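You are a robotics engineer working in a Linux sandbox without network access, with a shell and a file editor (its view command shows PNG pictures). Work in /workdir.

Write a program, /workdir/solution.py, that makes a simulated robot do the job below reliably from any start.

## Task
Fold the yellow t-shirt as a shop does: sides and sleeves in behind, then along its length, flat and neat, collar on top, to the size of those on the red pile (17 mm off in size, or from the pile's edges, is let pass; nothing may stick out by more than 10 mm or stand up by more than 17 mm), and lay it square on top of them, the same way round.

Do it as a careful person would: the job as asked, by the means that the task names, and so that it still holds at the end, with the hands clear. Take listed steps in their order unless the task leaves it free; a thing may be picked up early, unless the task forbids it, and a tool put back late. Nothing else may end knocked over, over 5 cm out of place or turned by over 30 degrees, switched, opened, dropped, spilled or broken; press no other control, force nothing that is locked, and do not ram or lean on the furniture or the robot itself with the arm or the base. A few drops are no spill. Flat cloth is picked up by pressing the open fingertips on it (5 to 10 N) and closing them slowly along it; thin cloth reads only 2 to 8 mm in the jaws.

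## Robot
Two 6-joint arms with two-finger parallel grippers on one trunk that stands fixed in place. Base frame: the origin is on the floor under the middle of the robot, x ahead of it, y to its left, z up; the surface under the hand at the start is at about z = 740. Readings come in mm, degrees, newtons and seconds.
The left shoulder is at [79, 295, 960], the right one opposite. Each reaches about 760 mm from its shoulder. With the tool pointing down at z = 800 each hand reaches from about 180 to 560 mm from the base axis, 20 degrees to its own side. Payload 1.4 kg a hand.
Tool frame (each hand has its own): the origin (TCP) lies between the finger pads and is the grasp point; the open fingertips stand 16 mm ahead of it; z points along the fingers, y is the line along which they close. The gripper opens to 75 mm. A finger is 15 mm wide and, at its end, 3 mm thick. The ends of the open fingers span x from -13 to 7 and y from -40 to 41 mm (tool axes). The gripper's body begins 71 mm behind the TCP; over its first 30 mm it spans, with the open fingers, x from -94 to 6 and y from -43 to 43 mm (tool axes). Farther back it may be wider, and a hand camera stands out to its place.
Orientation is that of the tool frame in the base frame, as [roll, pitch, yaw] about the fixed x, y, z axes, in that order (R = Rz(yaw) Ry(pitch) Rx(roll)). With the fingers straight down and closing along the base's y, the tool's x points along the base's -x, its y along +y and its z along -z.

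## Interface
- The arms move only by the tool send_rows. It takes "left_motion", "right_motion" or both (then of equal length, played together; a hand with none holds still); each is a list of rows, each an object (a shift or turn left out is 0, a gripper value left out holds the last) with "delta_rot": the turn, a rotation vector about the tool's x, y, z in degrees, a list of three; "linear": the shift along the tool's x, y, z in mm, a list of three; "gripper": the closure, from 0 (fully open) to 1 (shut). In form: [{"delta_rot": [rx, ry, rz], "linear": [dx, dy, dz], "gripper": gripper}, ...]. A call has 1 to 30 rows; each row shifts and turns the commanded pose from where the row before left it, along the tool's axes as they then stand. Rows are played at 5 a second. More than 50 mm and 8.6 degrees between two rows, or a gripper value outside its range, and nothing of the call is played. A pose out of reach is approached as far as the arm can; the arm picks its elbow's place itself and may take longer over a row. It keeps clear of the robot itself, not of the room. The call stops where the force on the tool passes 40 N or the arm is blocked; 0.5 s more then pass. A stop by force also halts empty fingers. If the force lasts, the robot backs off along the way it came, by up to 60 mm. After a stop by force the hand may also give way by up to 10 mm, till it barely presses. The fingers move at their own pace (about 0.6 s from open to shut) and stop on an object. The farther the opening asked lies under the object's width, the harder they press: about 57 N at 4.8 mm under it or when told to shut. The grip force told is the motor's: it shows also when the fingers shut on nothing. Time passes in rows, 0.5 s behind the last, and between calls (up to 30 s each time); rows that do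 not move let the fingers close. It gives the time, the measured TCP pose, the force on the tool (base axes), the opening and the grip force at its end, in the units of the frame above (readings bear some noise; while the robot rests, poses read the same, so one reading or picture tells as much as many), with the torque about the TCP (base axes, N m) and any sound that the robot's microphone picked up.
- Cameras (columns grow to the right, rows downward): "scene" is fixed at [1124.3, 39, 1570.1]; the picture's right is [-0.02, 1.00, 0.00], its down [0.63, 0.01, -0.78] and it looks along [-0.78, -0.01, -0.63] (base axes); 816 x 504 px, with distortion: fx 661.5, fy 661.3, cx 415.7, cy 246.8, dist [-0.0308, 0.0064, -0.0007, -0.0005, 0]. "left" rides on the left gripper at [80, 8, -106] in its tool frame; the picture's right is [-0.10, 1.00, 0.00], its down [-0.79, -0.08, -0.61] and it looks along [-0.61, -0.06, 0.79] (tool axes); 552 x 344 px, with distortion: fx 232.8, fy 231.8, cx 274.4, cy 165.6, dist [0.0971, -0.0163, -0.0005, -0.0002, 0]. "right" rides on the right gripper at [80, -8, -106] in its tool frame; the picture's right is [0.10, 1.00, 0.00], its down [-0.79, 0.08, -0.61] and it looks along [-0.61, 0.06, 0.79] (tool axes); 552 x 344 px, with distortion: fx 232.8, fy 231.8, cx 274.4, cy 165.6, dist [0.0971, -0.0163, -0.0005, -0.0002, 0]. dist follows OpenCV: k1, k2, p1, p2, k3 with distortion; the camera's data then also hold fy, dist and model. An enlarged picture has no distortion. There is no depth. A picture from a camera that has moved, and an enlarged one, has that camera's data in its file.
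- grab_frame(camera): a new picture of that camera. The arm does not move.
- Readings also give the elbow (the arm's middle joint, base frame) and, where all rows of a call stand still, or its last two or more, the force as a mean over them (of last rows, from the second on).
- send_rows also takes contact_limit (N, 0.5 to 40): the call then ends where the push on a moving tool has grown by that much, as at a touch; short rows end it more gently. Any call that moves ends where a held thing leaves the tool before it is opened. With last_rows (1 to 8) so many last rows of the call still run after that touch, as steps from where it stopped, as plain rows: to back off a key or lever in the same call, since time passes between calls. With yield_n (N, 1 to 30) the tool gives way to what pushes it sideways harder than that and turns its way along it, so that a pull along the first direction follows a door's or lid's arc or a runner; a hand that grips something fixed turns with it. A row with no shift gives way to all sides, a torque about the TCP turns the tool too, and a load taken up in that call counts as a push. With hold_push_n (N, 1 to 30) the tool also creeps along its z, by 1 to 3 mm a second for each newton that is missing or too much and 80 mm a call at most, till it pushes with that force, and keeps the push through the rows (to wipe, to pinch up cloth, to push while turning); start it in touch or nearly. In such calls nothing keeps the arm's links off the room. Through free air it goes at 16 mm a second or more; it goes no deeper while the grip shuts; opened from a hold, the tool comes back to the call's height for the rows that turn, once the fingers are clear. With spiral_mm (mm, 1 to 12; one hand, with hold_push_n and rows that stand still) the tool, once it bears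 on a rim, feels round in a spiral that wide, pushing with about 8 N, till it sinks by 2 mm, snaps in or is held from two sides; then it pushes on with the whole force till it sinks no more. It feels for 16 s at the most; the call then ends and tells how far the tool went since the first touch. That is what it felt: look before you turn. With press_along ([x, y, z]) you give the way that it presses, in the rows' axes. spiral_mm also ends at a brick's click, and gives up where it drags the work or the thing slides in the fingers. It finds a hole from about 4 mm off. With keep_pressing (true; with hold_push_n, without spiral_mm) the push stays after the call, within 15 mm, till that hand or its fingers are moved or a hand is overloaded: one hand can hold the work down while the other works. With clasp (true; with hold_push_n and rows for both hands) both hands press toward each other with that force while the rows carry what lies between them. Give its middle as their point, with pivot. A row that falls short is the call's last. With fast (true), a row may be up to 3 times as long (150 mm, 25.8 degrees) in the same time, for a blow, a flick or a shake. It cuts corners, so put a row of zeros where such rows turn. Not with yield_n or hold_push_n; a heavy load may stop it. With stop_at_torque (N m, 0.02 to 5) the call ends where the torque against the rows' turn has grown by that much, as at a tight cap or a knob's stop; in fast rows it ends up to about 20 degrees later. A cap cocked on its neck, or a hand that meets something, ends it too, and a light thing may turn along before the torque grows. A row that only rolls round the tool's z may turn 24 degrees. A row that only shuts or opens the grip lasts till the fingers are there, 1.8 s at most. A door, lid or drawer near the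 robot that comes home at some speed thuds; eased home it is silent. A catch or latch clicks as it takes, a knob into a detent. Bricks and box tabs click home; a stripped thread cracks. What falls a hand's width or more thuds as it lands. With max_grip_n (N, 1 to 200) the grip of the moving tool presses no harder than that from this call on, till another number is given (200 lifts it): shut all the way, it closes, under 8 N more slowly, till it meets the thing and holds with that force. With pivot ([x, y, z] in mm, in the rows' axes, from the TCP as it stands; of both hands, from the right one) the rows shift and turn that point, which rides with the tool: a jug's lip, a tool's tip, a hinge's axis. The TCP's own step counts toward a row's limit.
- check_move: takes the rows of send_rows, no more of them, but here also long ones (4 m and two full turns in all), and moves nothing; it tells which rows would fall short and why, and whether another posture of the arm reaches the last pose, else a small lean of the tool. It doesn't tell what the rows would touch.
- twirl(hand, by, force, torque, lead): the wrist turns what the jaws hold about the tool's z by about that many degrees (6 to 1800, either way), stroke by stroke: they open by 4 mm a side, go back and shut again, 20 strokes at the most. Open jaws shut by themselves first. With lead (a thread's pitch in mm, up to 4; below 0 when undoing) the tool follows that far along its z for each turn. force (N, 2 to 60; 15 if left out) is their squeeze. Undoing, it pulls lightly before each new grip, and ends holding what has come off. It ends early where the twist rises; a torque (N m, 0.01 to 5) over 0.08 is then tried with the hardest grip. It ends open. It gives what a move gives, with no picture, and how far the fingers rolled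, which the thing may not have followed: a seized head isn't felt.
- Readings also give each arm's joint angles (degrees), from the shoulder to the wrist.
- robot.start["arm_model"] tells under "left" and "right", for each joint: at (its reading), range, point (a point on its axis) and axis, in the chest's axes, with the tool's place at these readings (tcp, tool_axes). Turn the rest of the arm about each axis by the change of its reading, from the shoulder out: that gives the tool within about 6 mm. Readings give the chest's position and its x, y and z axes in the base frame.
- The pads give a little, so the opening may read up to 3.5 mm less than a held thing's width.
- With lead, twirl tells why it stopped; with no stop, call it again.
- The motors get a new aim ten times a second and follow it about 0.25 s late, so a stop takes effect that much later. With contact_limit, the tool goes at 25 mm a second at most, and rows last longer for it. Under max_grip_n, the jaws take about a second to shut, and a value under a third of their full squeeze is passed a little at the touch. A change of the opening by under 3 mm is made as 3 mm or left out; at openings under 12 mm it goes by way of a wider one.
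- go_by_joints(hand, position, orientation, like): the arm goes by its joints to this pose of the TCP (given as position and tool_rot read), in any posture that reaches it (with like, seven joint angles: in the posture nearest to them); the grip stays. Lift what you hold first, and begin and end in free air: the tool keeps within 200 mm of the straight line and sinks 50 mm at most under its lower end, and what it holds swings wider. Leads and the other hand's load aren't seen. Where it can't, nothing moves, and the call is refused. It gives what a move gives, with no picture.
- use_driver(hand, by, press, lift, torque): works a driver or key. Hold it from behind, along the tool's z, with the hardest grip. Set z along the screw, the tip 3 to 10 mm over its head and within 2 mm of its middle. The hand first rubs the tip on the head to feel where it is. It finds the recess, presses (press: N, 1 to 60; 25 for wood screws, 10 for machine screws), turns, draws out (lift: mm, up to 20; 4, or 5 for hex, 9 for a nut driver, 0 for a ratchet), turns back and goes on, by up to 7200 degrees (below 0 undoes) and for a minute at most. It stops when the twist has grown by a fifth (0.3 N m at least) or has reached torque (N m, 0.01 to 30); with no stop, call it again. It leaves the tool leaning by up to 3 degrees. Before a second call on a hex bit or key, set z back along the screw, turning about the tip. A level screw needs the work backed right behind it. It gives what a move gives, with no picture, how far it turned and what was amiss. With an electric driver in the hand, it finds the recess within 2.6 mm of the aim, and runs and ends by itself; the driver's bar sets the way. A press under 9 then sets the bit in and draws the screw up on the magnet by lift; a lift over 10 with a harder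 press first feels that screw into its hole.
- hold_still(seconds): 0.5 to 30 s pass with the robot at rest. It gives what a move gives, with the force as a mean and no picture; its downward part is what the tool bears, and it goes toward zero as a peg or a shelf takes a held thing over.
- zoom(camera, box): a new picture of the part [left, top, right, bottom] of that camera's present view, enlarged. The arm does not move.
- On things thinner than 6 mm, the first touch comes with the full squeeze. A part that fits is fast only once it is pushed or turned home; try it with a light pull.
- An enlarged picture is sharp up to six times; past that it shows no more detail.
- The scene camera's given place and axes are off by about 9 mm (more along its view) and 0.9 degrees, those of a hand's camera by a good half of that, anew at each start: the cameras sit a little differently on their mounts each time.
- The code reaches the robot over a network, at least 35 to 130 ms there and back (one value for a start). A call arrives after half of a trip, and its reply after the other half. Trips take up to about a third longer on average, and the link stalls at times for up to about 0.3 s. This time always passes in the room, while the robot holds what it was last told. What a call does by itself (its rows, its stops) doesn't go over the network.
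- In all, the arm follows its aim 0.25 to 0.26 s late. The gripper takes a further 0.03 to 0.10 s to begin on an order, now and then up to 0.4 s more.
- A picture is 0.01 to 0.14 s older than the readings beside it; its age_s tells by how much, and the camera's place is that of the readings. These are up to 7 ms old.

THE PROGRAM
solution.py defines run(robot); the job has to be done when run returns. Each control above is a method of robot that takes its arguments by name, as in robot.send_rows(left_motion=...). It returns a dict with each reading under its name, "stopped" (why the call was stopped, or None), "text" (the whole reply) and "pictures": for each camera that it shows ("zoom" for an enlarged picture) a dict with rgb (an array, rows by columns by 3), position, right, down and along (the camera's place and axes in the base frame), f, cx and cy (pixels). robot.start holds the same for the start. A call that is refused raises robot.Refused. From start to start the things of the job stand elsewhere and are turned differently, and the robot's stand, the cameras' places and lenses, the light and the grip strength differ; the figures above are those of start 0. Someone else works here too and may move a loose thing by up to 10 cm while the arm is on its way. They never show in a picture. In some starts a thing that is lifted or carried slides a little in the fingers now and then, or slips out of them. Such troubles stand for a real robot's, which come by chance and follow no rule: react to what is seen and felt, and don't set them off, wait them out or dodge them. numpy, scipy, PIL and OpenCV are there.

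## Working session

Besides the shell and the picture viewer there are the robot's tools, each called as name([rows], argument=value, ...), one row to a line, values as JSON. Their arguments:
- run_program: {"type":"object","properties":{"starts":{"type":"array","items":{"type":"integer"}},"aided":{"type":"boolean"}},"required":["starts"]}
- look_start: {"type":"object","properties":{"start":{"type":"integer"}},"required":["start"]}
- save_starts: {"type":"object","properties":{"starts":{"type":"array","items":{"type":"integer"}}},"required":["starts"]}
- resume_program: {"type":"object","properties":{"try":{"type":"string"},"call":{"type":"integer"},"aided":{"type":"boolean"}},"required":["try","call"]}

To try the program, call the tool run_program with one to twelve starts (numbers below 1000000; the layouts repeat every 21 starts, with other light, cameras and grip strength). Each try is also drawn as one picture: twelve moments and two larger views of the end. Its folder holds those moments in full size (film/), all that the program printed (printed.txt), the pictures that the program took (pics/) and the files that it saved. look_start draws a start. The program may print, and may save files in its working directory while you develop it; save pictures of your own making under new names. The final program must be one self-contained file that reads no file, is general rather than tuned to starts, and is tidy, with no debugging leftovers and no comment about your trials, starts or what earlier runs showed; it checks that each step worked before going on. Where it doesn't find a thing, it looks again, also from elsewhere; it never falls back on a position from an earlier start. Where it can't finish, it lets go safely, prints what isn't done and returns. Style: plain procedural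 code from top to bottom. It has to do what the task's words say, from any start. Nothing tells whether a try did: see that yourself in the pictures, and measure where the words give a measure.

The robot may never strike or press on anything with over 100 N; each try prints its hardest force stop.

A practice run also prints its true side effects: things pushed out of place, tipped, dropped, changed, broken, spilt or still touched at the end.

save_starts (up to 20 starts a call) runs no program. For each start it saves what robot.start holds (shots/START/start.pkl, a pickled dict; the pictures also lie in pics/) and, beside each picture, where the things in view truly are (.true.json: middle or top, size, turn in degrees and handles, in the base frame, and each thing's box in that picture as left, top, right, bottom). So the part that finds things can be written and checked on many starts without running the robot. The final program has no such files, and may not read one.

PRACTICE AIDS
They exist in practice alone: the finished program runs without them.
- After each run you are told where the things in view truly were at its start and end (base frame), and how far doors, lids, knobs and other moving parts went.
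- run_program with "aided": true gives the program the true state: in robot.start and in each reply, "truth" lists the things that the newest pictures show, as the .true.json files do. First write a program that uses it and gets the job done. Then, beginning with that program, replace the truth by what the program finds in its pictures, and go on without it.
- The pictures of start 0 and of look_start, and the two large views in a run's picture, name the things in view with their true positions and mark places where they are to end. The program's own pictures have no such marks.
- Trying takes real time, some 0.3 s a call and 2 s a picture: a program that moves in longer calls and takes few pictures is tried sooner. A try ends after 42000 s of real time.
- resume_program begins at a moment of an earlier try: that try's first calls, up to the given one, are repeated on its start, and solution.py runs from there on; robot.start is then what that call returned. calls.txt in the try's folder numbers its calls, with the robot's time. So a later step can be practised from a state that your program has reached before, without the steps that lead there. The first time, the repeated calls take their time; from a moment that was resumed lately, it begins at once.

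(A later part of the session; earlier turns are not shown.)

```bash
cd /workdir/dev; cat parts/p3_hands.py
```

```text
# ---------------------------------------------------------------- where the hands can work

UNFIT = 100.0                                            # the strain of a posture that can't be taken
EASY = 6.5                                               # the most strain for a move that has to be exact


def off_box(points, low, high):
    """Distance from points to a box, below 0 inside."""
    outside = np.maximum(low - points, points - high)
    return length(np.maximum(outside, 0)) + np.minimum(outside.max(-1), 0)


def off_pile(bot, points):
    return off_box(from_table(bot.pile.pose, points), -bot.pile.size / 2, bot.pile.size / 2)


def off_platform(points):
    return off_box(points, PLATFORM[0, :2], PLATFORM[1, :2])


def lying_room(bot, points):
    """How far points lie inside the part of the table that is free and can be seen."""
    return np.minimum(np.minimum(table_room(bot, points) + 10, off_pile(bot, points) - 10), off_platform(points) + 20)


def pinching_room(bot, hand, points, jaws=None):
    """How far points lie inside the part of the table where a hand can pinch, with its jaws near a bearing if one is given."""
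    way = points - bot.arms[hand].root[:2]
    reach = 662 if jaws is None else 545 + 1.3 * np.minimum(np.abs(wrap(bearing(way) - jaws, 180)) + 25, 90)
    return np.min([reach - length(way), off_platform(points) - 40, table_room(bot, points) - 20, off_pile(bot, points) - 35], 0)


def laying_room(bot, hand, points):
    """How far points lie inside the part of the table where a hand can put cloth down."""
    radius = length(points - bot.arms[hand].root[:2])
    return np.min([720 - radius, off_platform(points) - 40, off_pile(bot, points) - 35], 0)


def lifting_room(bot, hand, tips):
    return np.minimum(765 - length(tips - bot.arms[hand].root), length(tips[..., :2] - bot.arms[hand].root[:2]) - 190)


def pair_room(bot, places):
    """Roughly the room between the arms with their hands at these places, by hand; below 0 where they meet or cross."""
    if len(places) < 2:
        return np.array([np.inf])
    rooms = []
    for hand in HANDS:
        root = bot.arms[hand].root[:2]
        way, other = places[hand] - root, places[OTHER[hand]] - root
        along = np.clip((other * way).sum(-1) / length(way) ** 2, 0, 1)[..., None]
        behind = SIDE[hand] * wrap(bearing(other) - bearing(way)) > 0
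        rooms.append(np.where(behind, -1, 1) * length(other - along * way))
    return np.where(np.maximum(*rooms) > 0, np.abs(rooms).min(0), -50) - 115


def ease(*rooms):
    """One figure for several margins, each given for a few points: the less, the easier."""
    return sum((np.exp(-np.maximum(room, 0) / 25) + np.maximum(-room, 0) / 4).sum(tuple(range(1, room.ndim))) for room in rooms)


def pinching_cost(bot, hands, poses, grips, jaws):
    """How hard it is for one hand to pinch, or for two at once; the grips and the bearing of the jaws are given in the frame of each pose."""
    places = dict(zip(hands, np.moveaxis(placed(poses, grips), 1, 0)))
    return ease(pair_room(bot, places),
                *(pinching_room(bot, hand, places[hand], None if jaws is None else poses[:, 2] + jaws) for hand in places))


def all_poses(bot):
    """Places on the table near the arms, each with every bearing, that of the pile among them."""
    poses = np.mgrid[0:860:20, -840:841:20, 0:360:7.5].reshape(3, -1).T + [0, 0, bot.pile.pose[2] % 7.5]
    return poses[(table_room(bot, poses[:, :2]) > 0) & (np.max([laying_room(bot, hand, poses[:, :2]) for hand in HANDS], 0) > -20)]


def best_few(poses, cost, count):
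    """Indices of the cheapest poses that differ clearly from each other."""
    chosen = []
    for i in np.argsort(cost)[:100 * count]:
        if (length(poses[chosen, :2] - poses[i, :2]) + 3 * np.abs(wrap(poses[chosen, 2] - poses[i, 2])) > 45).all():
            chosen.append(i)
    return chosen[:count]


# ---------------------------------------------------------------- postures for a move

THINNEST = 0.8                                           # the least opening at which the jaws hold cloth
PINCH_LEANS = np.array([-35.0, -25, -15, 0, 10, 20, 28, 35, 40, 44])
# Ways to hold a hand that carries cloth: its lean away from the shoulder, its lean sideways and its roll.
STANCES = np.array(list(itertools.product(range(-30, 121, 15), range(-60, 61, 20), range(-120, 121, 15))), float)


def crowding(gap):
    return 3 * np.exp(-np.maximum(gap, 0) / 15) + (gap < 7) * (UNFIT - gap / 3)


def strain(bot, hand, q, others=None):
    """How ill postures suit an arm, by the room left to its joints and around its links."""
    arm = bot.arms[hand]
    balls = arm_balls(arm, q)
    gap = room_around(balls, np.where(off_pile(bot, balls[..., :2]) < BALL_RADII, bot.pile.top, bot.table_z))
    if others is not None:
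        gap = np.minimum(gap, room_between(balls, others) - 16)
    room = joint_room(arm, q)
    return 3 * np.exp(-np.maximum(room, 0) / 7) + (room < 2) * (UNFIT - room) + crowding(gap)


def touching_postures(bot, hand, places, jaws, leans, tilt=(0, 0, 0)):
    """Postures with both fingertips on a level at these places, the jaws along these bearings; or tilted from there by a rotation vector."""
    tips = places + 7 * np.abs(np.sin(np.radians(leans)))[..., None] * [0, 0, 1]
    q = joints_for(bot.arms[hand], tips, twist(tilt) @ pointing_down(jaws + 90, leans))
    return q, 0.5 * (leans / 40) ** 2 + 0.3 * (q[..., 5] / 90) ** 2


def stance_tools(arm, tips, stances):
    lean, sideways, roll = np.moveaxis(stances, -1, 0)
    return turn(2, bearing(tips - arm.root)) @ (turn(1, 180 - lean) @ turn(0, sideways) @ turn(2, roll))


def turn_about_vertical(tools, first):
    m = tools @ first.T
    return np.degrees(np.arctan2(m[..., 1, 0] - m[..., 0, 1], m[..., 0, 0] + m[..., 1, 1]))


def plan_hand(bot, hand, tips, jaws, turns, slack, dip, others):
    """Postures that pinch at the first of these places of the tip and go through the rest, and how far they miss what is wanted.

    The jaws should close along the bearing `jaws`, and then turn by `turns`. The two figures in `slack` tell
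    by how many degrees each may be missed. At the pinch the jaws dip toward that bearing by `dip` degrees.
    Near the table the fingers should point down.
    """
    arm = bot.arms[hand]
    heights = tips[:, 2] - tips[[0, -1], 2].max()
    slacks = slack[1] * (1 + np.maximum(heights, 0) / 150)
    miss, leans = (x.ravel() for x in np.meshgrid(np.arange(0, 360, 10.0), PINCH_LEANS))
    q, cost = touching_postures(bot, hand, tips[0], jaws + miss, leans, np.r_[dip * heading(jaws + 90), 0])
    rolls = q[:, 5:] + SIDE[hand] * (turns - wrap(bearing(tips - arm.root) - bearing(tips[0] - arm.root)))
    misses = (wrap(miss, 180) / slack[0]) ** 2
    best = np.argmin(cost + misses + strain(bot, hand, q, None if others is None else others[0])
                     + (np.maximum(np.abs(rolls) - 100, 0) / slacks).max(1) ** 2)
    start, first = q[best], tip_pose(arm, q[best])[1]

    tips, others = tips[1:], None if others is None else others[1:]
    tools = stance_tools(arm, tips[:, None], STANCES)
    q = joints_for(arm, tips[:, None], tools)
    costs = (strain(bot, hand, q, None if others is None else others[:, None])
             + tools[..., 2, 2] * (0.4 + 2.5 * np.exp(-np.maximum(heights[1:, None], 0) / 60))
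             + (wrap(turn_about_vertical(tools, first) - turns[1:, None]) / slacks[1:, None]) ** 2)
    kept = np.argsort(costs, 1)[:, :200]
    total, last, links = np.zeros(1), start[None], []
    for postures, cost, keep in zip(q, costs, kept):
        steps = total + (((postures[keep, None] - last) / 30) ** 2).sum(-1)
        links.append(steps.argmin(1))
        total, last = steps.min(1) + cost[keep], postures[keep]
    chosen = [total.argmin()]
    for link in links[:0:-1]:
        chosen.insert(0, link[chosen[0]])
    stances = STANCES[kept[np.arange(len(tips)), chosen]]
    rough, smooth = (joints_for(arm, tips, stance_tools(arm, tips, s))
                     for s in (stances, ndimage.gaussian_filter1d(stances, 0.8, axis=0, mode="nearest")))
    path = np.vstack([start, np.where(strain(bot, hand, smooth, others)[:, None] < UNFIT - 3, smooth, rough)])
    twisted = wrap(turn_about_vertical(tip_pose(arm, path[-1])[1], first) - turns[-1])
    return path, misses[best] + 0.5 * (twisted / slack[1]) ** 2


def plan_move(bot, tracks, jaws, turns, slack, combs=None, dip=0.0):
    """A move for one or two hands: each pinches at the start of its track, carries along it, opens and combs on.

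    `tracks`, `jaws` and `combs` are given by hand; see plan_hand for the rest.
    """
    tracks = {hand: np.vstack([track, track[-1] + np.outer([0.5, 1], combs[hand] if combs else np.zeros(3))])
              for hand, track in tracks.items()}
    count = len(next(iter(tracks.values())))
    turns = np.r_[turns, [turns[-1]] * 2]
    balls = {hand: None if hand in tracks else arm_balls(bot.arms[hand], np.tile(PARKED, (count, 1))) for hand in HANDS}
    paths, misses = {}, {}
    for hand in list(tracks) * len(tracks):
        paths[hand], misses[hand] = plan_hand(bot, hand, tracks[hand], jaws[hand], turns, slack, dip, balls[OTHER[hand]])
        balls[hand] = arm_balls(bot.arms[hand], paths[hand])
    total = sum(misses[hand] + strain(bot, hand, paths[hand], balls[OTHER[hand]]).max() for hand in paths)
    return SimpleNamespace(paths=paths, strain=total, opening=36.0, force=7.0, thinnest=THINNEST, speeds=220.0,
                           follows=np.zeros((2, 2)), trim=None, then=None, neck=None, face_up=None)


def easiest(moves):
    return min(moves, key=lambda move: move.strain)


def plan_draw(bot, starts, ends, level, jaws, swing):
    """The move that pinches the cloth's edge at one or two places on a level and draws it a short way, turning by `swing`."""
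    share, heights = np.array([0, 0, 0.3, 0.7, 1, 1]), np.array([0, 16, 24, 24, 18, 12])
    tracks = [at_height(start + share[:, None] * (end - start), level + heights) for start, end in zip(starts, ends)]
    move = easiest(plan_move(bot, dict(zip(hands, tracks)), dict.fromkeys(hands, jaws), swing * share, (20, 10)) for hands in (HANDS, HANDS[::-1]))
    move.follows, move.speeds = np.eye(2), 120.0
    return move


def shifted(bot, hand, q, shift):
    tip, tool = tip_pose(bot.arms[hand], q)
    return joints_for(bot.arms[hand], tip + shift, tool)


def backed_off(bot, postures, heights):
    """For each hand's posture the postures that raise it by these heights, drawn back along its fingers as far as the arms need."""
    options, costs, balls = {}, {}, {}
    share = np.linspace(0, 1, 5)[:, None, None]
    for hand in HANDS:
        options[hand], costs[hand] = PARKED[None, None], np.zeros(1)
        if hand in postures:
            fingers = tip_pose(bot.arms[hand], postures[hand])[1][:, 2]
            ways = (1 - share) * [0, 0, 1] + share * fingers / min(fingers[2], -0.6)
            options[hand] = shifted(bot, hand, postures[hand], np.array(heights, float)[:, None] * ways)
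            costs[hand] = strain(bot, hand, options[hand]).mean(1) + share.ravel()
        balls[hand] = arm_balls(bot.arms[hand], options[hand])
    total = costs["left"][:, None] + costs["right"] + crowding(room_between(balls["left"][:, None], balls["right"]) - 16).mean(-1)
    best = dict(zip(HANDS, np.unravel_index(total.argmin(), total.shape)))
    return {hand: list(options[hand][best[hand]]) for hand in postures}


# ---------------------------------------------------------------- pinching and carrying

def holding(bot, hand, thinnest=THINNEST):
    return thinnest < bot.reply[hand + "_gripper_width"] < 25


def come_down(bot, paths, heights, opening):
    """Bring the hands above the starts of their paths; a hand with none goes out of the way.

    Gives the postures at these heights through which they go on down, or None if they didn't get there.
    """
    ways = backed_off(bot, {hand: path[0] for hand, path in paths.items()}, (120, *heights))
    for _ in range(2):
        arrived = travel(bot, {hand: ways[hand][0] if hand in ways else PARKED for hand in HANDS}, opening)
        regain_aim(bot)
        if arrived:
            return {hand: way[1:] for hand, way in ways.items()}


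def pinch(bot, move):
    """Press the open fingertips on the cloth and close them slowly. Tells whether all hands hold cloth."""
    ways = come_down(bot, move.paths, (30, 4), move.opening)
    if not ways:
        return False
    for hand, path in move.paths.items():
        ways[hand] += [pushing(bot.arms[hand], path[0], [0, 0, -force]) for force in move.force + np.r_[-4, 0.15 * np.arange(-3, 4)]]
    return (play(bot, ways, [None] * 5 + [*between(move.opening, 13, 3), 0], np.r_[260, [130] * 9])
            and all(holding(bot, hand, move.thinnest) for hand in ways))


def let_go(bot, combs):
    """Open the fingers, comb on through the postures given for each hand, and lift the hands off the cloth."""
    regain_aim(bot)
    paths = {hand: [shifted(bot, hand, joints_aimed(bot, hand), [0, 0, z]) for z in (0.5, 0)] + list(comb) for hand, comb in combs.items()}
    lifts = backed_off(bot, {hand: path[-1] for hand, path in paths.items()}, (25, 75, 140))
    slow = max(len(path) for path in paths.values()) + 1
    play(bot, {hand: paths[hand] + lifts[hand] for hand in paths}, [32], np.r_[[140] * slow, 300, 450])


def onto_marks(bot, marks):
    """The shifts that bring the hands to their marks."""
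    return {hand: np.clip(mark - tip_now(bot, hand), -15, 15) for hand, mark in marks.items()}


def carry_out(bot, move):
    """Pinch, carry and let go. Tells whether the cloth stayed in the fingers all the way.

    Where a hand has pinched a little off its mark, its track ends off by the matrix `move.follows` times as much.
    Before the hands let go, `move.trim(bot, marks)`, if given, tells how they still have to shift.
    """
    dev_move(bot, move)  #DEV
    if not pinch(bot, move):
        dev_note(bot, "missed", move)  #DEV
        let_go(bot, {hand: [] for hand in move.paths})
        return False
    dev_note(bot, "got", move)  #DEV
    paths = {}
    for hand, path in move.paths.items():
        off = (tip_now(bot, hand) - tip_pose(bot.arms[hand], path[0])[0])[:2]
        paths[hand] = shifted(bot, hand, path[1:], at_height(between(off, move.follows @ off, len(path) - 1), 0))
    marks = {hand: tip_pose(bot.arms[hand], path[-3])[0] for hand, path in paths.items()}
    done = (play(bot, {hand: path[:-2] for hand, path in paths.items()}, speed=move.speeds)
            and all(holding(bot, hand) for hand in paths))
    dev_note(bot, "laid" if done else "lost", move)  #DEV
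    if not done and any(holding(bot, hand) for hand in paths):
        regain_aim(bot)
        reached = sum(length(tip_pose(bot.arms[hand], path[:-3])[0] - tip_now(bot, hand)) for hand, path in paths.items()).argmin()
        play(bot, {hand: path[reached + 1:-2] for hand, path in paths.items()})
    for _ in range(2 if done and move.trim else 0):
        shifts = move.trim(bot, marks)
        dev_say("   trim", shifts, {h: tip_now(bot, h) - m for h, m in marks.items()})  #DEV
        trimmed = {hand: shifted(bot, hand, path[-3:], shifts[hand]) for hand, path in paths.items()}
        balls = [arm_balls(bot.arms[hand], trimmed.get(hand, PARKED)) for hand in HANDS]
        if max(length(shift) for shift in shifts.values()) < 6 or room_between(*balls).min() < 12:
            break
        paths = trimmed
        if not play(bot, {hand: path[:1] for hand, path in paths.items()}, speed=110):
            break
    dev_trimmed(bot, move, marks, done)  #DEV
    let_go(bot, {hand: path[-2:] if done else [] for hand, path in paths.items()})
    return done


# ---------------------------------------------------------------- sliding the shirt to where the arms can work

SLIDE_FORCE = 5.0


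def sliding_postures(bot, hand, track, angles):
    """A few ways, each with its strain, to keep the open fingertips on cloth that moves along a track and turns by these angles."""
    leans = np.arange(-35, 51, 2.5)
    jaws = np.arange(0, 360, 15.0)[:, None, None] + angles[:, None]
    q, cost = touching_postures(bot, hand, at_height(track[:, None], bot.table_z + 4), jaws, leans)
    cost = cost + strain(bot, hand, q)
    pick = np.round(ndimage.gaussian_filter1d(cost.argmin(2).astype(float), 0.8, axis=1, mode="nearest")).astype(int)
    q, cost = np.take_along_axis(q, pick[..., None, None], 2)[:, :, 0], np.take_along_axis(cost, pick[..., None], 2)[..., 0]
    cost = cost.max(1) + UNFIT * (np.abs(np.diff(q, axis=1)).max((1, 2)) > 60)
    return [(cost[i], q[i]) for i in np.argsort(cost)[:6]]


def buckling(cloth, area, points, left, right, ways):
    """The risk that cloth buckles when it is slid by pairs of these points, with its own points going these ways.

    Cloth that lies ahead of a fingertip is pushed, and an end that hangs beyond both of them is bent.
    """
    arms = cloth - points[:, None]
    pushed = np.maximum((arms * ways).sum(-1), 0) ** 2
    pushed = np.sqrt(np.where(length(arms)[left] < length(arms)[right], pushed[left], pushed[right]).mean(1))
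    moments = (arms[..., 0] * ways[:, 1] - arms[..., 1] * ways[:, 0]) * 6 * np.ptp(cloth[:, 0]) ** 2 / area
    front, back = (np.abs((moments * (end * arms[..., 0] > 0)).mean(1)) for end in (1, -1))
    bent = np.where(points[left, 0] > points[right, 0], np.maximum(front[left], back[right]), np.maximum(back[left], front[right]))
    return 4 * ((pushed / 60) ** 6 + (bent / 600) ** 2) * min(area / 105000, 1) ** 4


def places_to_press(bot, shirt, poses):
    """Choices of hands and of points in the shirt's frame by which it can be drawn through these poses, the cheapest first.

    A pack goes by one hand. Larger cloth needs two, unless it hardly turns and can trail behind one.
    """
    cloth = from_table(poses[0], shirt.points[::223])
    middle = to_table(poses[-1], cloth.mean(0))
    if np.ptp(cloth, axis=0).max() < 300:
        return [((hand,), from_table(poses[-1], [middle + offset * unit(bot.arms[hand].root[:2] - middle)]), offset / 20)
                for offset in (0, 40) for hand in HANDS]
    points = np.mgrid[-450:450:22, -264:265:22].reshape(2, -1).T.astype(float)
    points = points[map_value(shirt.distance, to_table(poses[0], points)) < -46]
    tracks = np.moveaxis(placed(poses, points), 1, 0)
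    reach = {hand: 3 * ease(pinching_room(bot, hand, tracks) - 15) / len(poses) for hand in HANDS}
    left, right = (x.ravel() for x in np.indices((len(points),) * 2))
    cost = ((180 / (length(points[left] - points[right]) + 1)) ** 4 + reach["left"][left] + reach["right"][right]
            + 3 * ease(pair_room(bot, {"left": tracks[left], "right": tracks[right]}) - 15) / len(poses))
    left, right, cost = (x[np.argsort(cost)[:1200]] for x in (left, right, cost))
    way = length(to_table(poses[-1], cloth) - to_table(poses[0], cloth)).mean()
    for before, after in (poses[:2], poses[-2:]):
        ways = unit(from_table(before, to_table(after, cloth)) - cloth)
        cost += buckling(cloth, len(shirt.points) * CELL ** 2, points, left, right, ways) * min(way / 120, 1) / 2
    choices = [(HANDS, points[[left[i], right[i]]], cost[i]) for i in np.argsort(cost)[[0, 3, 9, 20]]]
    ahead, aside = from_table(np.r_[cloth.mean(0), bearing(from_table(poses[0], middle) - cloth.mean(0))], points).T
    for hand in HANDS:
        cost = 5 + ((poses[-1, 2] - poses[0, 2]) / 8) ** 2 + (aside / 20) ** 2 + ((ahead.max() - ahead) / 50) ** 2 + reach[hand]
        choices.append(((hand,), points[[cost.argmin()]], cost.min()))
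    return sorted(choices, key=lambda choice: choice[2])[:4]


def sketch_slide(bot, shirt, pose, goal, share):
    """The poses through which the shirt slides this share of the way to a goal, its middle going straight, and the places to press.

    It turns the way round that costs less; the cost comes first.
    """
    middle = from_table(pose, shirt.points.mean(0))
    first, swing = moved(pose, *middle), wrap(goal[2] - pose[2])
    sketches = [(np.inf, None, [])]
    for swing in [swing, swing - 360 * np.sign(swing)][:1 + (abs(swing) > 140)]:
        step = share * np.r_[to_table(goal, middle) - first[:2], swing]
        poses = moved(np.linspace(first, first + step, int(max(length(step[:2]) / 35, abs(step[2]) / 9, 2)) + 2), *-middle)
        rooms = lying_room(bot, placed(poses, from_table(pose, shirt.outline[::8]))).min(1)
        if rooms.min() > min(rooms[0], rooms[-1], 0) - 8:
            choices = places_to_press(bot, shirt, poses)
            sketches.append((choices[0][2], poses, choices))
    return min(sketches, key=lambda sketch: sketch[0])


def plan_slide(bot, poses, choices):
    """The move that presses on the shirt by the best of these choices and slides it through these poses."""
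    best = SimpleNamespace(cost=np.inf)
    for hands, points, extra in choices:
        tracks = np.moveaxis(placed(poses, points), 1, 0)
        for choice in itertools.product(*(sliding_postures(bot, hand, track, poses[:, 2]) for hand, track in zip(hands, tracks))):
            paths = {hand: q for hand, (_, q) in zip(hands, choice)}
            gap = room_between(*(arm_balls(bot.arms[hand], paths.get(hand, PARKED)) for hand in HANDS)).min()
            total = sum(cost for cost, _ in choice) + crowding(gap - 16)
            if total < 7 and total / 2 + extra < best.cost:
                best = SimpleNamespace(kind="slide", strain=total, cost=total / 2 + extra, paths=paths, goal=poses[-1])
        if best.cost < extra + 1.3:
            break
    return best


def slide(bot, move):
    dev_move(bot, move)  #DEV
    ways = come_down(bot, move.paths, (40, 12), FULL_OPENING)
    if not ways:
        return
    for hand, q in move.paths.items():
        ahead = unit(np.gradient(tip_pose(bot.arms[hand], q)[0] * [1, 1, 0], axis=0))
        ahead[0] = 0
        ways[hand] += [q[0], *pushing(bot.arms[hand], q, SLIDE_FORCE * (0.4 * ahead[:, None] - [0, 0, 1]))]
    play(bot, ways, speed=np.r_[260, 130, 130, 130, [200] * (len(q) - 1)])
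    dev_note(bot, "slid", move)  #DEV
    regain_aim(bot)
    play(bot, backed_off(bot, {hand: joints_now(bot, hand) for hand in ways}, (1, 30, 110)), speed=np.array([200, 200, 400]))


def plan_way(bot, shirt, pose, cost_at, plan_at, present):
    """The slide toward a pose at which the next move is easy; None if there is none. One that goes only part of the way costs more.

    `cost_at` tells roughly how hard that move is at many poses, and `plan_at` plans it at one; `present` is its strain as things are.
    """
    middle = from_table(pose, shirt.points.mean(0))
    rim = cv2.approxPolyDP(cv2.convexHull(from_table(pose, shirt.outline).astype(np.float32)), 10, True)[:, 0]
    rim = np.vstack([rim, (rim + np.roll(rim, 1, 0)) / 2, (rim + middle) / 2])
    middles = all_poses(bot)
    goals = moved(middles, *-middle)
    rooms = lying_room(bot, placed(goals, rim)).min(1)
    middles, goals, rooms = (x[rooms > -15] for x in (middles, goals, rooms))
    cost = (cost_at(goals) + ease(rooms) + length(middles[:, :2] - shirt.points.mean(0)) / 250
            + np.abs(wrap(goals[:, 2] - pose[2])) / 60
            + ease(np.max([715 - length(middles[:, :2] - bot.arms[hand].root[:2]) for hand in HANDS], 0)))
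    chosen = best_few(middles, cost, 30)
    goals, cost = goals[chosen], cost[chosen]
    chosen = np.argsort(cost + np.minimum([sketch_slide(bot, shirt, pose, goal, 1)[0] for goal in goals], 12))[:7]
    strains = np.array([plan_at(goal).strain for goal in goals[chosen]])
    fit = (strains < max(EASY - 2, strains.min() + 1)) & (strains < max(EASY - 2, present - 4))
    goals, cost = goals[chosen][fit], (cost[chosen] + strains / 4)[fit]
    for share in (1, 0.7, 0.45, 0.25):
        moves = [plan_slide(bot, *sketch_slide(bot, shirt, pose, goal, share)[1:]) for goal in goals]
        totals = cost + [move.cost for move in moves]
        if np.isfinite(totals).any():
            dev_say("make way", pose, "->", goals[totals.argmin()], "share", share, "totals", totals)  #DEV
            move = moves[totals.argmin()]
            move.cost = max(move.cost, totals.min() - 7) + 8 * (1 - share) ** 0.5
            return move
    return None


def try_move(bot, shirt, pose, *ways):
    """Do the next move in the cheapest of these ways, or slide the shirt to where that is easier.

    Each way is a handicap and the two functions that plan_way takes. Gives the move if it was done, False if it
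    failed and None after a slide; and the pose at which the shirt is then to be looked for.
    """
    best, lowest = None, 6 * EASY
    for handicap, cost_at, plan_at in sorted(ways, key=lambda way: way[0]):
        if handicap < lowest:
            move = plan_at(pose)
            move.cost = 2 * max(move.strain - EASY, (cost_at(pose[None])[0] - EASY - 5) / 3, 0)
            dev_say("try at", pose, "handicap", handicap, "strain %.1f" % move.strain, "rough %.1f" % cost_at(pose[None])[0])  #DEV
            way = move.cost > 0 and plan_way(bot, shirt, pose, cost_at, plan_at, move.strain)
            move = way if way and way.cost < 6 + move.cost else move
            if handicap + move.cost < lowest:
                best, lowest = move, handicap + move.cost
    if best is None:
        raise Spoilt("the shirt is not folded: the arms can't reach round it")
    if best.kind == "slide":
        slide(bot, best)
        return None, best.goal
    return carry_out(bot, best) and best, pose
```

```bash
cd /workdir/dev; cat parts/p5_fold.py
```

```text
# ---------------------------------------------------------------- folding

SIDE_GRIPS = np.array([[-140.0, 190], [-420, 145]])       # about where a sleeve and the hem are pinched
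SIDE_SLACK = np.array([48.0, 32])                        # so much of the flap goes into its bend, there
COLLAR_GRIPS = mirrored([SHIRT_LENGTH / 2 - 17, 64])     # from the middle of the strip
NECK_GRIP = np.array([[SHIRT_LENGTH / 2 - 27, 0]])
FIRST = 0
SPREADING = 7.0                                          # by so much the folded shirt widens as it settles
ONE_HANDED = 6.0                                         # the handicap of a fold by one hand


def arc(start, end, level, last_height):
    """A flat arc that turns a flap over without pulling at the cloth that lies."""
    share = np.linspace(0, 1, 9)
    heights = last_height * share + (10 + 0.3 * length(end - start)) * np.sin(np.pi * share)
    return at_height(start + (end - start) * (1 - np.cos(np.pi * share[:, None])) / 2, level + heights)


def plan_pull(bot, pose, grips, ends, last_height, combs):
    """The move that pinches at one or two grips and turns the cloth over to these ends, all in the frame of a pose.

    Each of `combs` tells how far the opened fingers go on and up, to lay the flap's edge flat.
    """
    starts, ends = to_table(pose, grips), to_table(pose, ends)
    way = unit((ends - starts).mean(0))
    tracks = [arc(start, end, bot.table_z, last_height) for start, end in zip(starts, ends)]
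    move = easiest(plan_move(bot, dict(zip(hands, tracks)), dict.fromkeys(hands, bearing(way)), np.zeros(len(tracks[0])), (30, 25),
                             {hand: np.r_[on * way, up] for hand, (on, up) in zip(hands, combs)}) for hands in (HANDS, HANDS[::-1]))
    move.follows = np.eye(2) - 2 * np.outer(way, way)
    return move


def pull_cost(bot, poses, grips, ends):
    """Roughly how hard that move is at each of many poses."""
    way = unit(np.mean(ends - grips, 0))
    costs = []
    for hands in (HANDS, HANDS[::-1]):
        places = dict(zip(hands, np.moveaxis(placed(poses, ends + 20 * way), 1, 0)))
        costs.append(pinching_cost(bot, hands, poses, grips, bearing(way))
                     + ease(pair_room(bot, places), *(laying_room(bot, hand, places[hand]) for hand in places)))
    return np.min(costs, 0)


def side_cost(bot, poses, side, part=slice(None)):
    ends = SIDE_GRIPS * [1, -1] + np.outer(bot.pile.size[1] + SIDE_SLACK - 15, [0, 1])
    return pull_cost(bot, poses, SIDE_GRIPS[part] * [1, side], ends[part] * [1, side])


def one_handed_side_cost(bot, poses, side):
    return side_cost(bot, poses, side, [0]) + side_cost(bot, poses, side, [1])


def collar_grips(strip, pose, inset):
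    """Places just inside the strip's end beside the two corners of its collar, in its frame; so little of the end is left free to curl."""
    rim = from_table(pose, strip.outline)
    corners = np.array([rim[np.argmax(rim[:, 0] + 0.15 * side * rim[:, 1] - 1000 * (side * rim[:, 1] < 10))] for side in (1, -1)])
    corners[:, 1] = corners[:, 1].mean() + np.maximum(np.ptp(corners[:, 1]) / 2, 69) * np.array([1, -1])
    return grips_near(strip, pose, corners - [inset, 0], inset)


def collar_ends(bot, grips, strip_length):
    """Where grips at the shoulders of the strip, given from its middle, go when it is folded along its length."""
    return grips * [-1, 1] + [strip_length - 2 * (bot.pile.size[0] - 3), 0]


def pack_after(bot, strips):
    """The poses of the pack that strips with their middles at these poses give."""
    return moved(strips, SHIRT_LENGTH / 2 - 1.5 * bot.pile.size[0] - 5, 0, 180)


def pack_price(bot, packs):
    """What it adds to the work that the pack lies at these poses; it can be slid, and turned a little, at a price."""
    aside = from_table(bot.pile.pose, packs[:, :2])[:, 1]
    sliding = 1.5 + np.abs(wrap(packs[:, 2] - bot.pile.pose[2])) / 45 + np.clip(210 - np.abs(aside), 0, 90) / 30
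    return ease(lying_room(bot, placed(packs, np.vstack([corners_of(bot.pile.size), [0, 0]])))) + np.minimum(0.4 * tow_cost(bot, packs), sliding)


def length_cost(bot, strips, grips=COLLAR_GRIPS):
    """Roughly how hard it is to fold strips at these poses along their length and to bring the pack to the pile."""
    return pull_cost(bot, strips, grips, collar_ends(bot, grips, SHIRT_LENGTH)) + pack_price(bot, pack_after(bot, strips))


def strip_price(bot, poses):
    """What it adds to the work that the shirt lies at these poses when its sides are in; it can be slid, at a price."""
    return np.minimum(0.3 * length_cost(bot, moved(poses, -SHIRT_LENGTH / 2)), 2 + np.abs(wrap(poses[:, 2] - bot.pile.pose[2] - 180)) / 120)


def folding_cost(bot, poses):
    """How hard it is to fold a shirt that lies flat at these poses: by two hands, or where it lies by one."""
    sides = [side_cost(bot, poses, side) for side in (1, -1)]
    alone = sum(one_handed_side_cost(bot, poses, side) for side in (1, -1)) + length_cost(bot, moved(poses, -SHIRT_LENGTH / 2), NECK_GRIP)
    return np.minimum(np.minimum(*sides) + 0.6 * np.minimum(np.maximum(*sides), 4) + strip_price(bot, poses), ONE_HANDED + 0.5 * alone)


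def through_neck(shirt, pose):
    """The pose of a flat shirt, turned about the middle of the hem so that its axis runs through the middle of the neck."""
    neck = from_table(pose, find_neck(shirt)[1][:2])
    swing = np.degrees(neck[1] / SHIRT_LENGTH) if length(neck) < 28 else 0
    return moved(moved(pose, -SHIRT_LENGTH, 0, swing), SHIRT_LENGTH)


def folded_edge(bot, shirt, pose, side):
    """The straight edge on one side of a shirt, as the pose of its point beside the collar."""
    x, y = from_table(pose, shirt.outline).T
    on_edge = (side * y > 20) & (x > 25 - SHIRT_LENGTH) & (x < -45)
    if on_edge.sum() > 40:
        slope, offset = np.polyfit(x[on_edge], y[on_edge], 1)
        dev_say("edge", side, "at collar %.0f hem %.0f" % (side * offset, side * (offset - 430 * slope)), "rough %.1f" % np.abs(y[on_edge] - slope * x[on_edge] - offset).max())  #DEV
        if np.std(y[on_edge] - slope * x[on_edge]) < 8 and abs(slope) < 0.1 and abs(side * (offset - 100 * slope) - (bot.pile.size[1] - SPREADING) / 2) < 25:
            return moved(pose, 0, offset, np.degrees(np.arctan(slope)))
    raise Spoilt("a side is not folded in straight")


def edge_beyond(bot, views, line, side, stretch=(-SHIRT_LENGTH, 0)):
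    """By some views, how far a stretch of an edge that faces to one side lies beyond a line: its course at the hem and at the collar."""
    grid = np.moveaxis(np.mgrid[max(stretch[0], 15 - SHIRT_LENGTH):min(stretch[1], -40):8, -45:75], 0, -1)
    places = at_height(to_table(line, grid * [1, side]), bot.table_z + 7).astype(np.float32)
    points = []
    for view in views:
        bare, yellow, _ = np.moveaxis(seen_at(bot, view, view.masks, places) > 127, -1, 0)
        points.append(grid[:, :-14][yellow[:, :-14] & ~yellow[:, 1:-13] & bare[:, 6:-8] & bare[:, 14:]])
    x, y = np.vstack(points).T
    dev_edge(bot, side, x, y)  #DEV
    if len(x) < 8:
        return None
    return least_squares(lambda ends: np.r_[(np.interp(x, [-SHIRT_LENGTH, 0], ends) - y) / 5, np.diff(ends) / 15],
                         [np.median(y)] * 2, loss="cauchy").x


def onto_line(bot, marks, line, side, other_edge):
    """The shifts of the hands, still holding a side's flap, that roll its fold onto a line; one hand minds only the part beside it."""
    views = [snap(bot, hand) for hand in marks]
    along = from_table(line, np.array(list(marks.values()))[:, :2])[:, 0]
    beyond = edge_beyond(bot, views, line, side, (along.min() - 90, along.max() + 90))
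    if beyond is None:
        return {hand: mark - tip_now(bot, hand) - np.r_[12 * side * heading(line[2] + 90), 0] for hand, mark in marks.items()}
    opposite = None if other_edge is None else edge_beyond(bot, views, other_edge, -side)
    dev_say("   beyond", beyond, "opposite", opposite)  #DEV
    beyond = beyond + (0 if opposite is None else np.clip(opposite.mean(), -20, 20))
    pulls = np.clip(2 * np.interp(along, [-SHIRT_LENGTH, 0], beyond), -20, 40)
    return {hand: np.r_[-side * pull * heading(line[2] + 90), 0] for hand, pull in zip(marks, pulls)}


def find_unfolded(bot, pose, folded_side):
    """Look at a shirt that should lie flat near a pose, but for one folded side (0 for none)."""
    shirt = find_shirt(bot, to_table(pose, SHIRT_CORNERS), 5)
    pose = flat_pose(bot, shirt, pose, RIM_Y * folded_side < 55, 13)
    if pose is None:
        raise Spoilt("the shirt no longer lies flat")
    return shirt, pose


def find_strip(bot, pose):
    """Look at the shirt, which should lie near a pose with both sides in; gives it with the pose of its middle and its size."""
    wanted = np.array([SHIRT_LENGTH, bot.pile.size[1] - SPREADING])
    strip = find_shirt(bot, to_table(pose, corners_of(wanted + 40)), 7)
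    pose, size = measure_folded(strip, pose[2])
    dev_folded(bot, strip, pose, size)  #DEV
    if (np.abs(size - wanted) > [45, 22]).any():
        raise Spoilt("the sides are not folded in to the pile's width")
    return strip, pose, size


def side_way(bot, grips, ends, opening, trim, outlook):
    """The two functions that try_move takes, for turning a side over at these grips; `outlook` prices what comes after it."""
    def plan_at(pose):
        move = plan_pull(bot, pose, grips, ends, 22, [(25, 8 if x > -300 else -3) for x, _ in grips])
        move.kind, move.opening, move.trim = "side", opening, trim
        return move

    return lambda poses: pull_cost(bot, poses, grips, ends) + outlook(poses), plan_at


def side_grips(shirt, pose, side, line, misses):
    """Where to pinch a side's sleeve and hem, and where these go when it is folded on a line; in the shirt's frame."""
    grips = grips_near(shirt, pose, np.array([sleeve_tip(shirt, pose, side), HEM_CORNER * [1, side]]), 13 + 3 * misses)
    x, y = from_table(line, to_table(pose, grips)).T
    return grips, from_table(pose, to_table(line, np.c_[x, side * np.minimum(SIDE_SLACK, 0.6 * side * y) - y]))


def fold_rest(bot, pose, side, line, trim, part):
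    """Turn over the hem's corner of a side whose sleeve is in, unless it has come along."""
    for misses in range(3):
        grips, ends = side_grips(find_shirt(bot, to_table(pose, SHIRT_CORNERS), 5), pose, side, line, misses)
        dev_say("rest", grips, ends)  #DEV
        if side * (grips - ends)[part, 1] < 8:
            return
        move = side_way(bot, grips[[part]], ends[[part]], 26 + 5 * misses, trim, None)[1](pose)
        if move.strain < 5 * EASY and carry_out(bot, move):
            return
    raise Spoilt("a side is not folded in")


def fold_side(bot, shirt, pose, side, folded_side):
    """Fold one side in with its sleeve, by both hands at once or else bit by bit; gives the pose at which the shirt then lies."""
    def next_by_both(poses):
        return strip_price(bot, poses) if folded_side else 0.4 * np.minimum(side_cost(bot, poses, -side), 4)

    def next_by_one(poses):
        later = length_cost(bot, moved(poses, -SHIRT_LENGTH / 2), NECK_GRIP) + (0 if folded_side else one_handed_side_cost(bot, poses, -side))
        return side_cost(bot, poses, side, [1 - FIRST]) + np.minimum(0.3 * later, 5)

    def trim(bot, marks):
        return onto_line(bot, marks, line, side, other_edge)

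    misses, width = 0, bot.pile.size[1] - SPREADING
    for _ in range(8):
        other_edge = folded_edge(bot, shirt, pose, folded_side) if folded_side else None
        line = moved(other_edge, 0, side * width, side * 0.7) if folded_side else moved(through_neck(shirt, pose), 0, side * width / 2)
        grips, ends = side_grips(shirt, pose, side, line, misses)
        dev_line(line, side)  #DEV
        move, pose = try_move(bot, shirt, pose, (4 * misses, *side_way(bot, grips, ends, 26 + 5 * misses, trim, next_by_both)),
                              (ONE_HANDED, *side_way(bot, grips[[FIRST]], ends[[FIRST]], 26 + 5 * misses, trim, next_by_one)))
        if move:
            if len(move.paths) == 1:
                fold_rest(bot, pose, side, line, trim, 1 - FIRST)
            return pose
        misses += move is False
        shirt, pose = find_unfolded(bot, pose, folded_side)
    raise Spoilt("a side is not folded in")


def length_way(bot, grips, strip_length, opening):
    """The two functions that try_move takes, for folding the strip along its length by these grips."""
    def plan_at(pose):
        move = plan_pull(bot, pose, grips, collar_ends(bot, grips, strip_length), 28, [(28, -6)] * 2)
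        move.kind, move.opening, move.trim = "length", opening, onto_marks
        move.strain += 0.5 * pack_price(bot, pack_after(bot, pose[None]))[0]
        return move

    return lambda poses: length_cost(bot, poses, grips), plan_at


def fold_length(bot, pose):
    """Fold the collar end of the long strip, whose middle is near this pose, over its hem; gives the pose of the pack."""
    misses = 0
    for _ in range(8):
        strip, pose, size = find_strip(bot, pose)
        corners = collar_grips(strip, pose, 10 + 4 * misses)
        neck = grips_near(strip, pose, corners.mean(0)[None], 10 + 4 * misses)
        move, pose = try_move(bot, strip, pose, (4 * misses, *length_way(bot, corners, size[0], 32 + 4 * misses)),
                              (2 * ONE_HANDED, *length_way(bot, neck, size[0], 32 + 4 * misses)))
        if move:
            return pack_after(bot, pose)
        misses += move is False
    raise Spoilt("the shirt is not folded along its length")


def fold(bot, shirt, pose):
    """Fold a shirt that lies flat and face down; gives the pose of the pack, which has the collar on top."""
    first = min((1, -1), key=lambda side: side_cost(bot, pose[None], side)[0])
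    pose = fold_side(bot, shirt, pose, first, 0)
    shirt, pose = find_unfolded(bot, pose, first)
    pose = fold_side(bot, shirt, pose, -first, first)
    return fold_length(bot, moved(pose, -SHIRT_LENGTH / 2))
```

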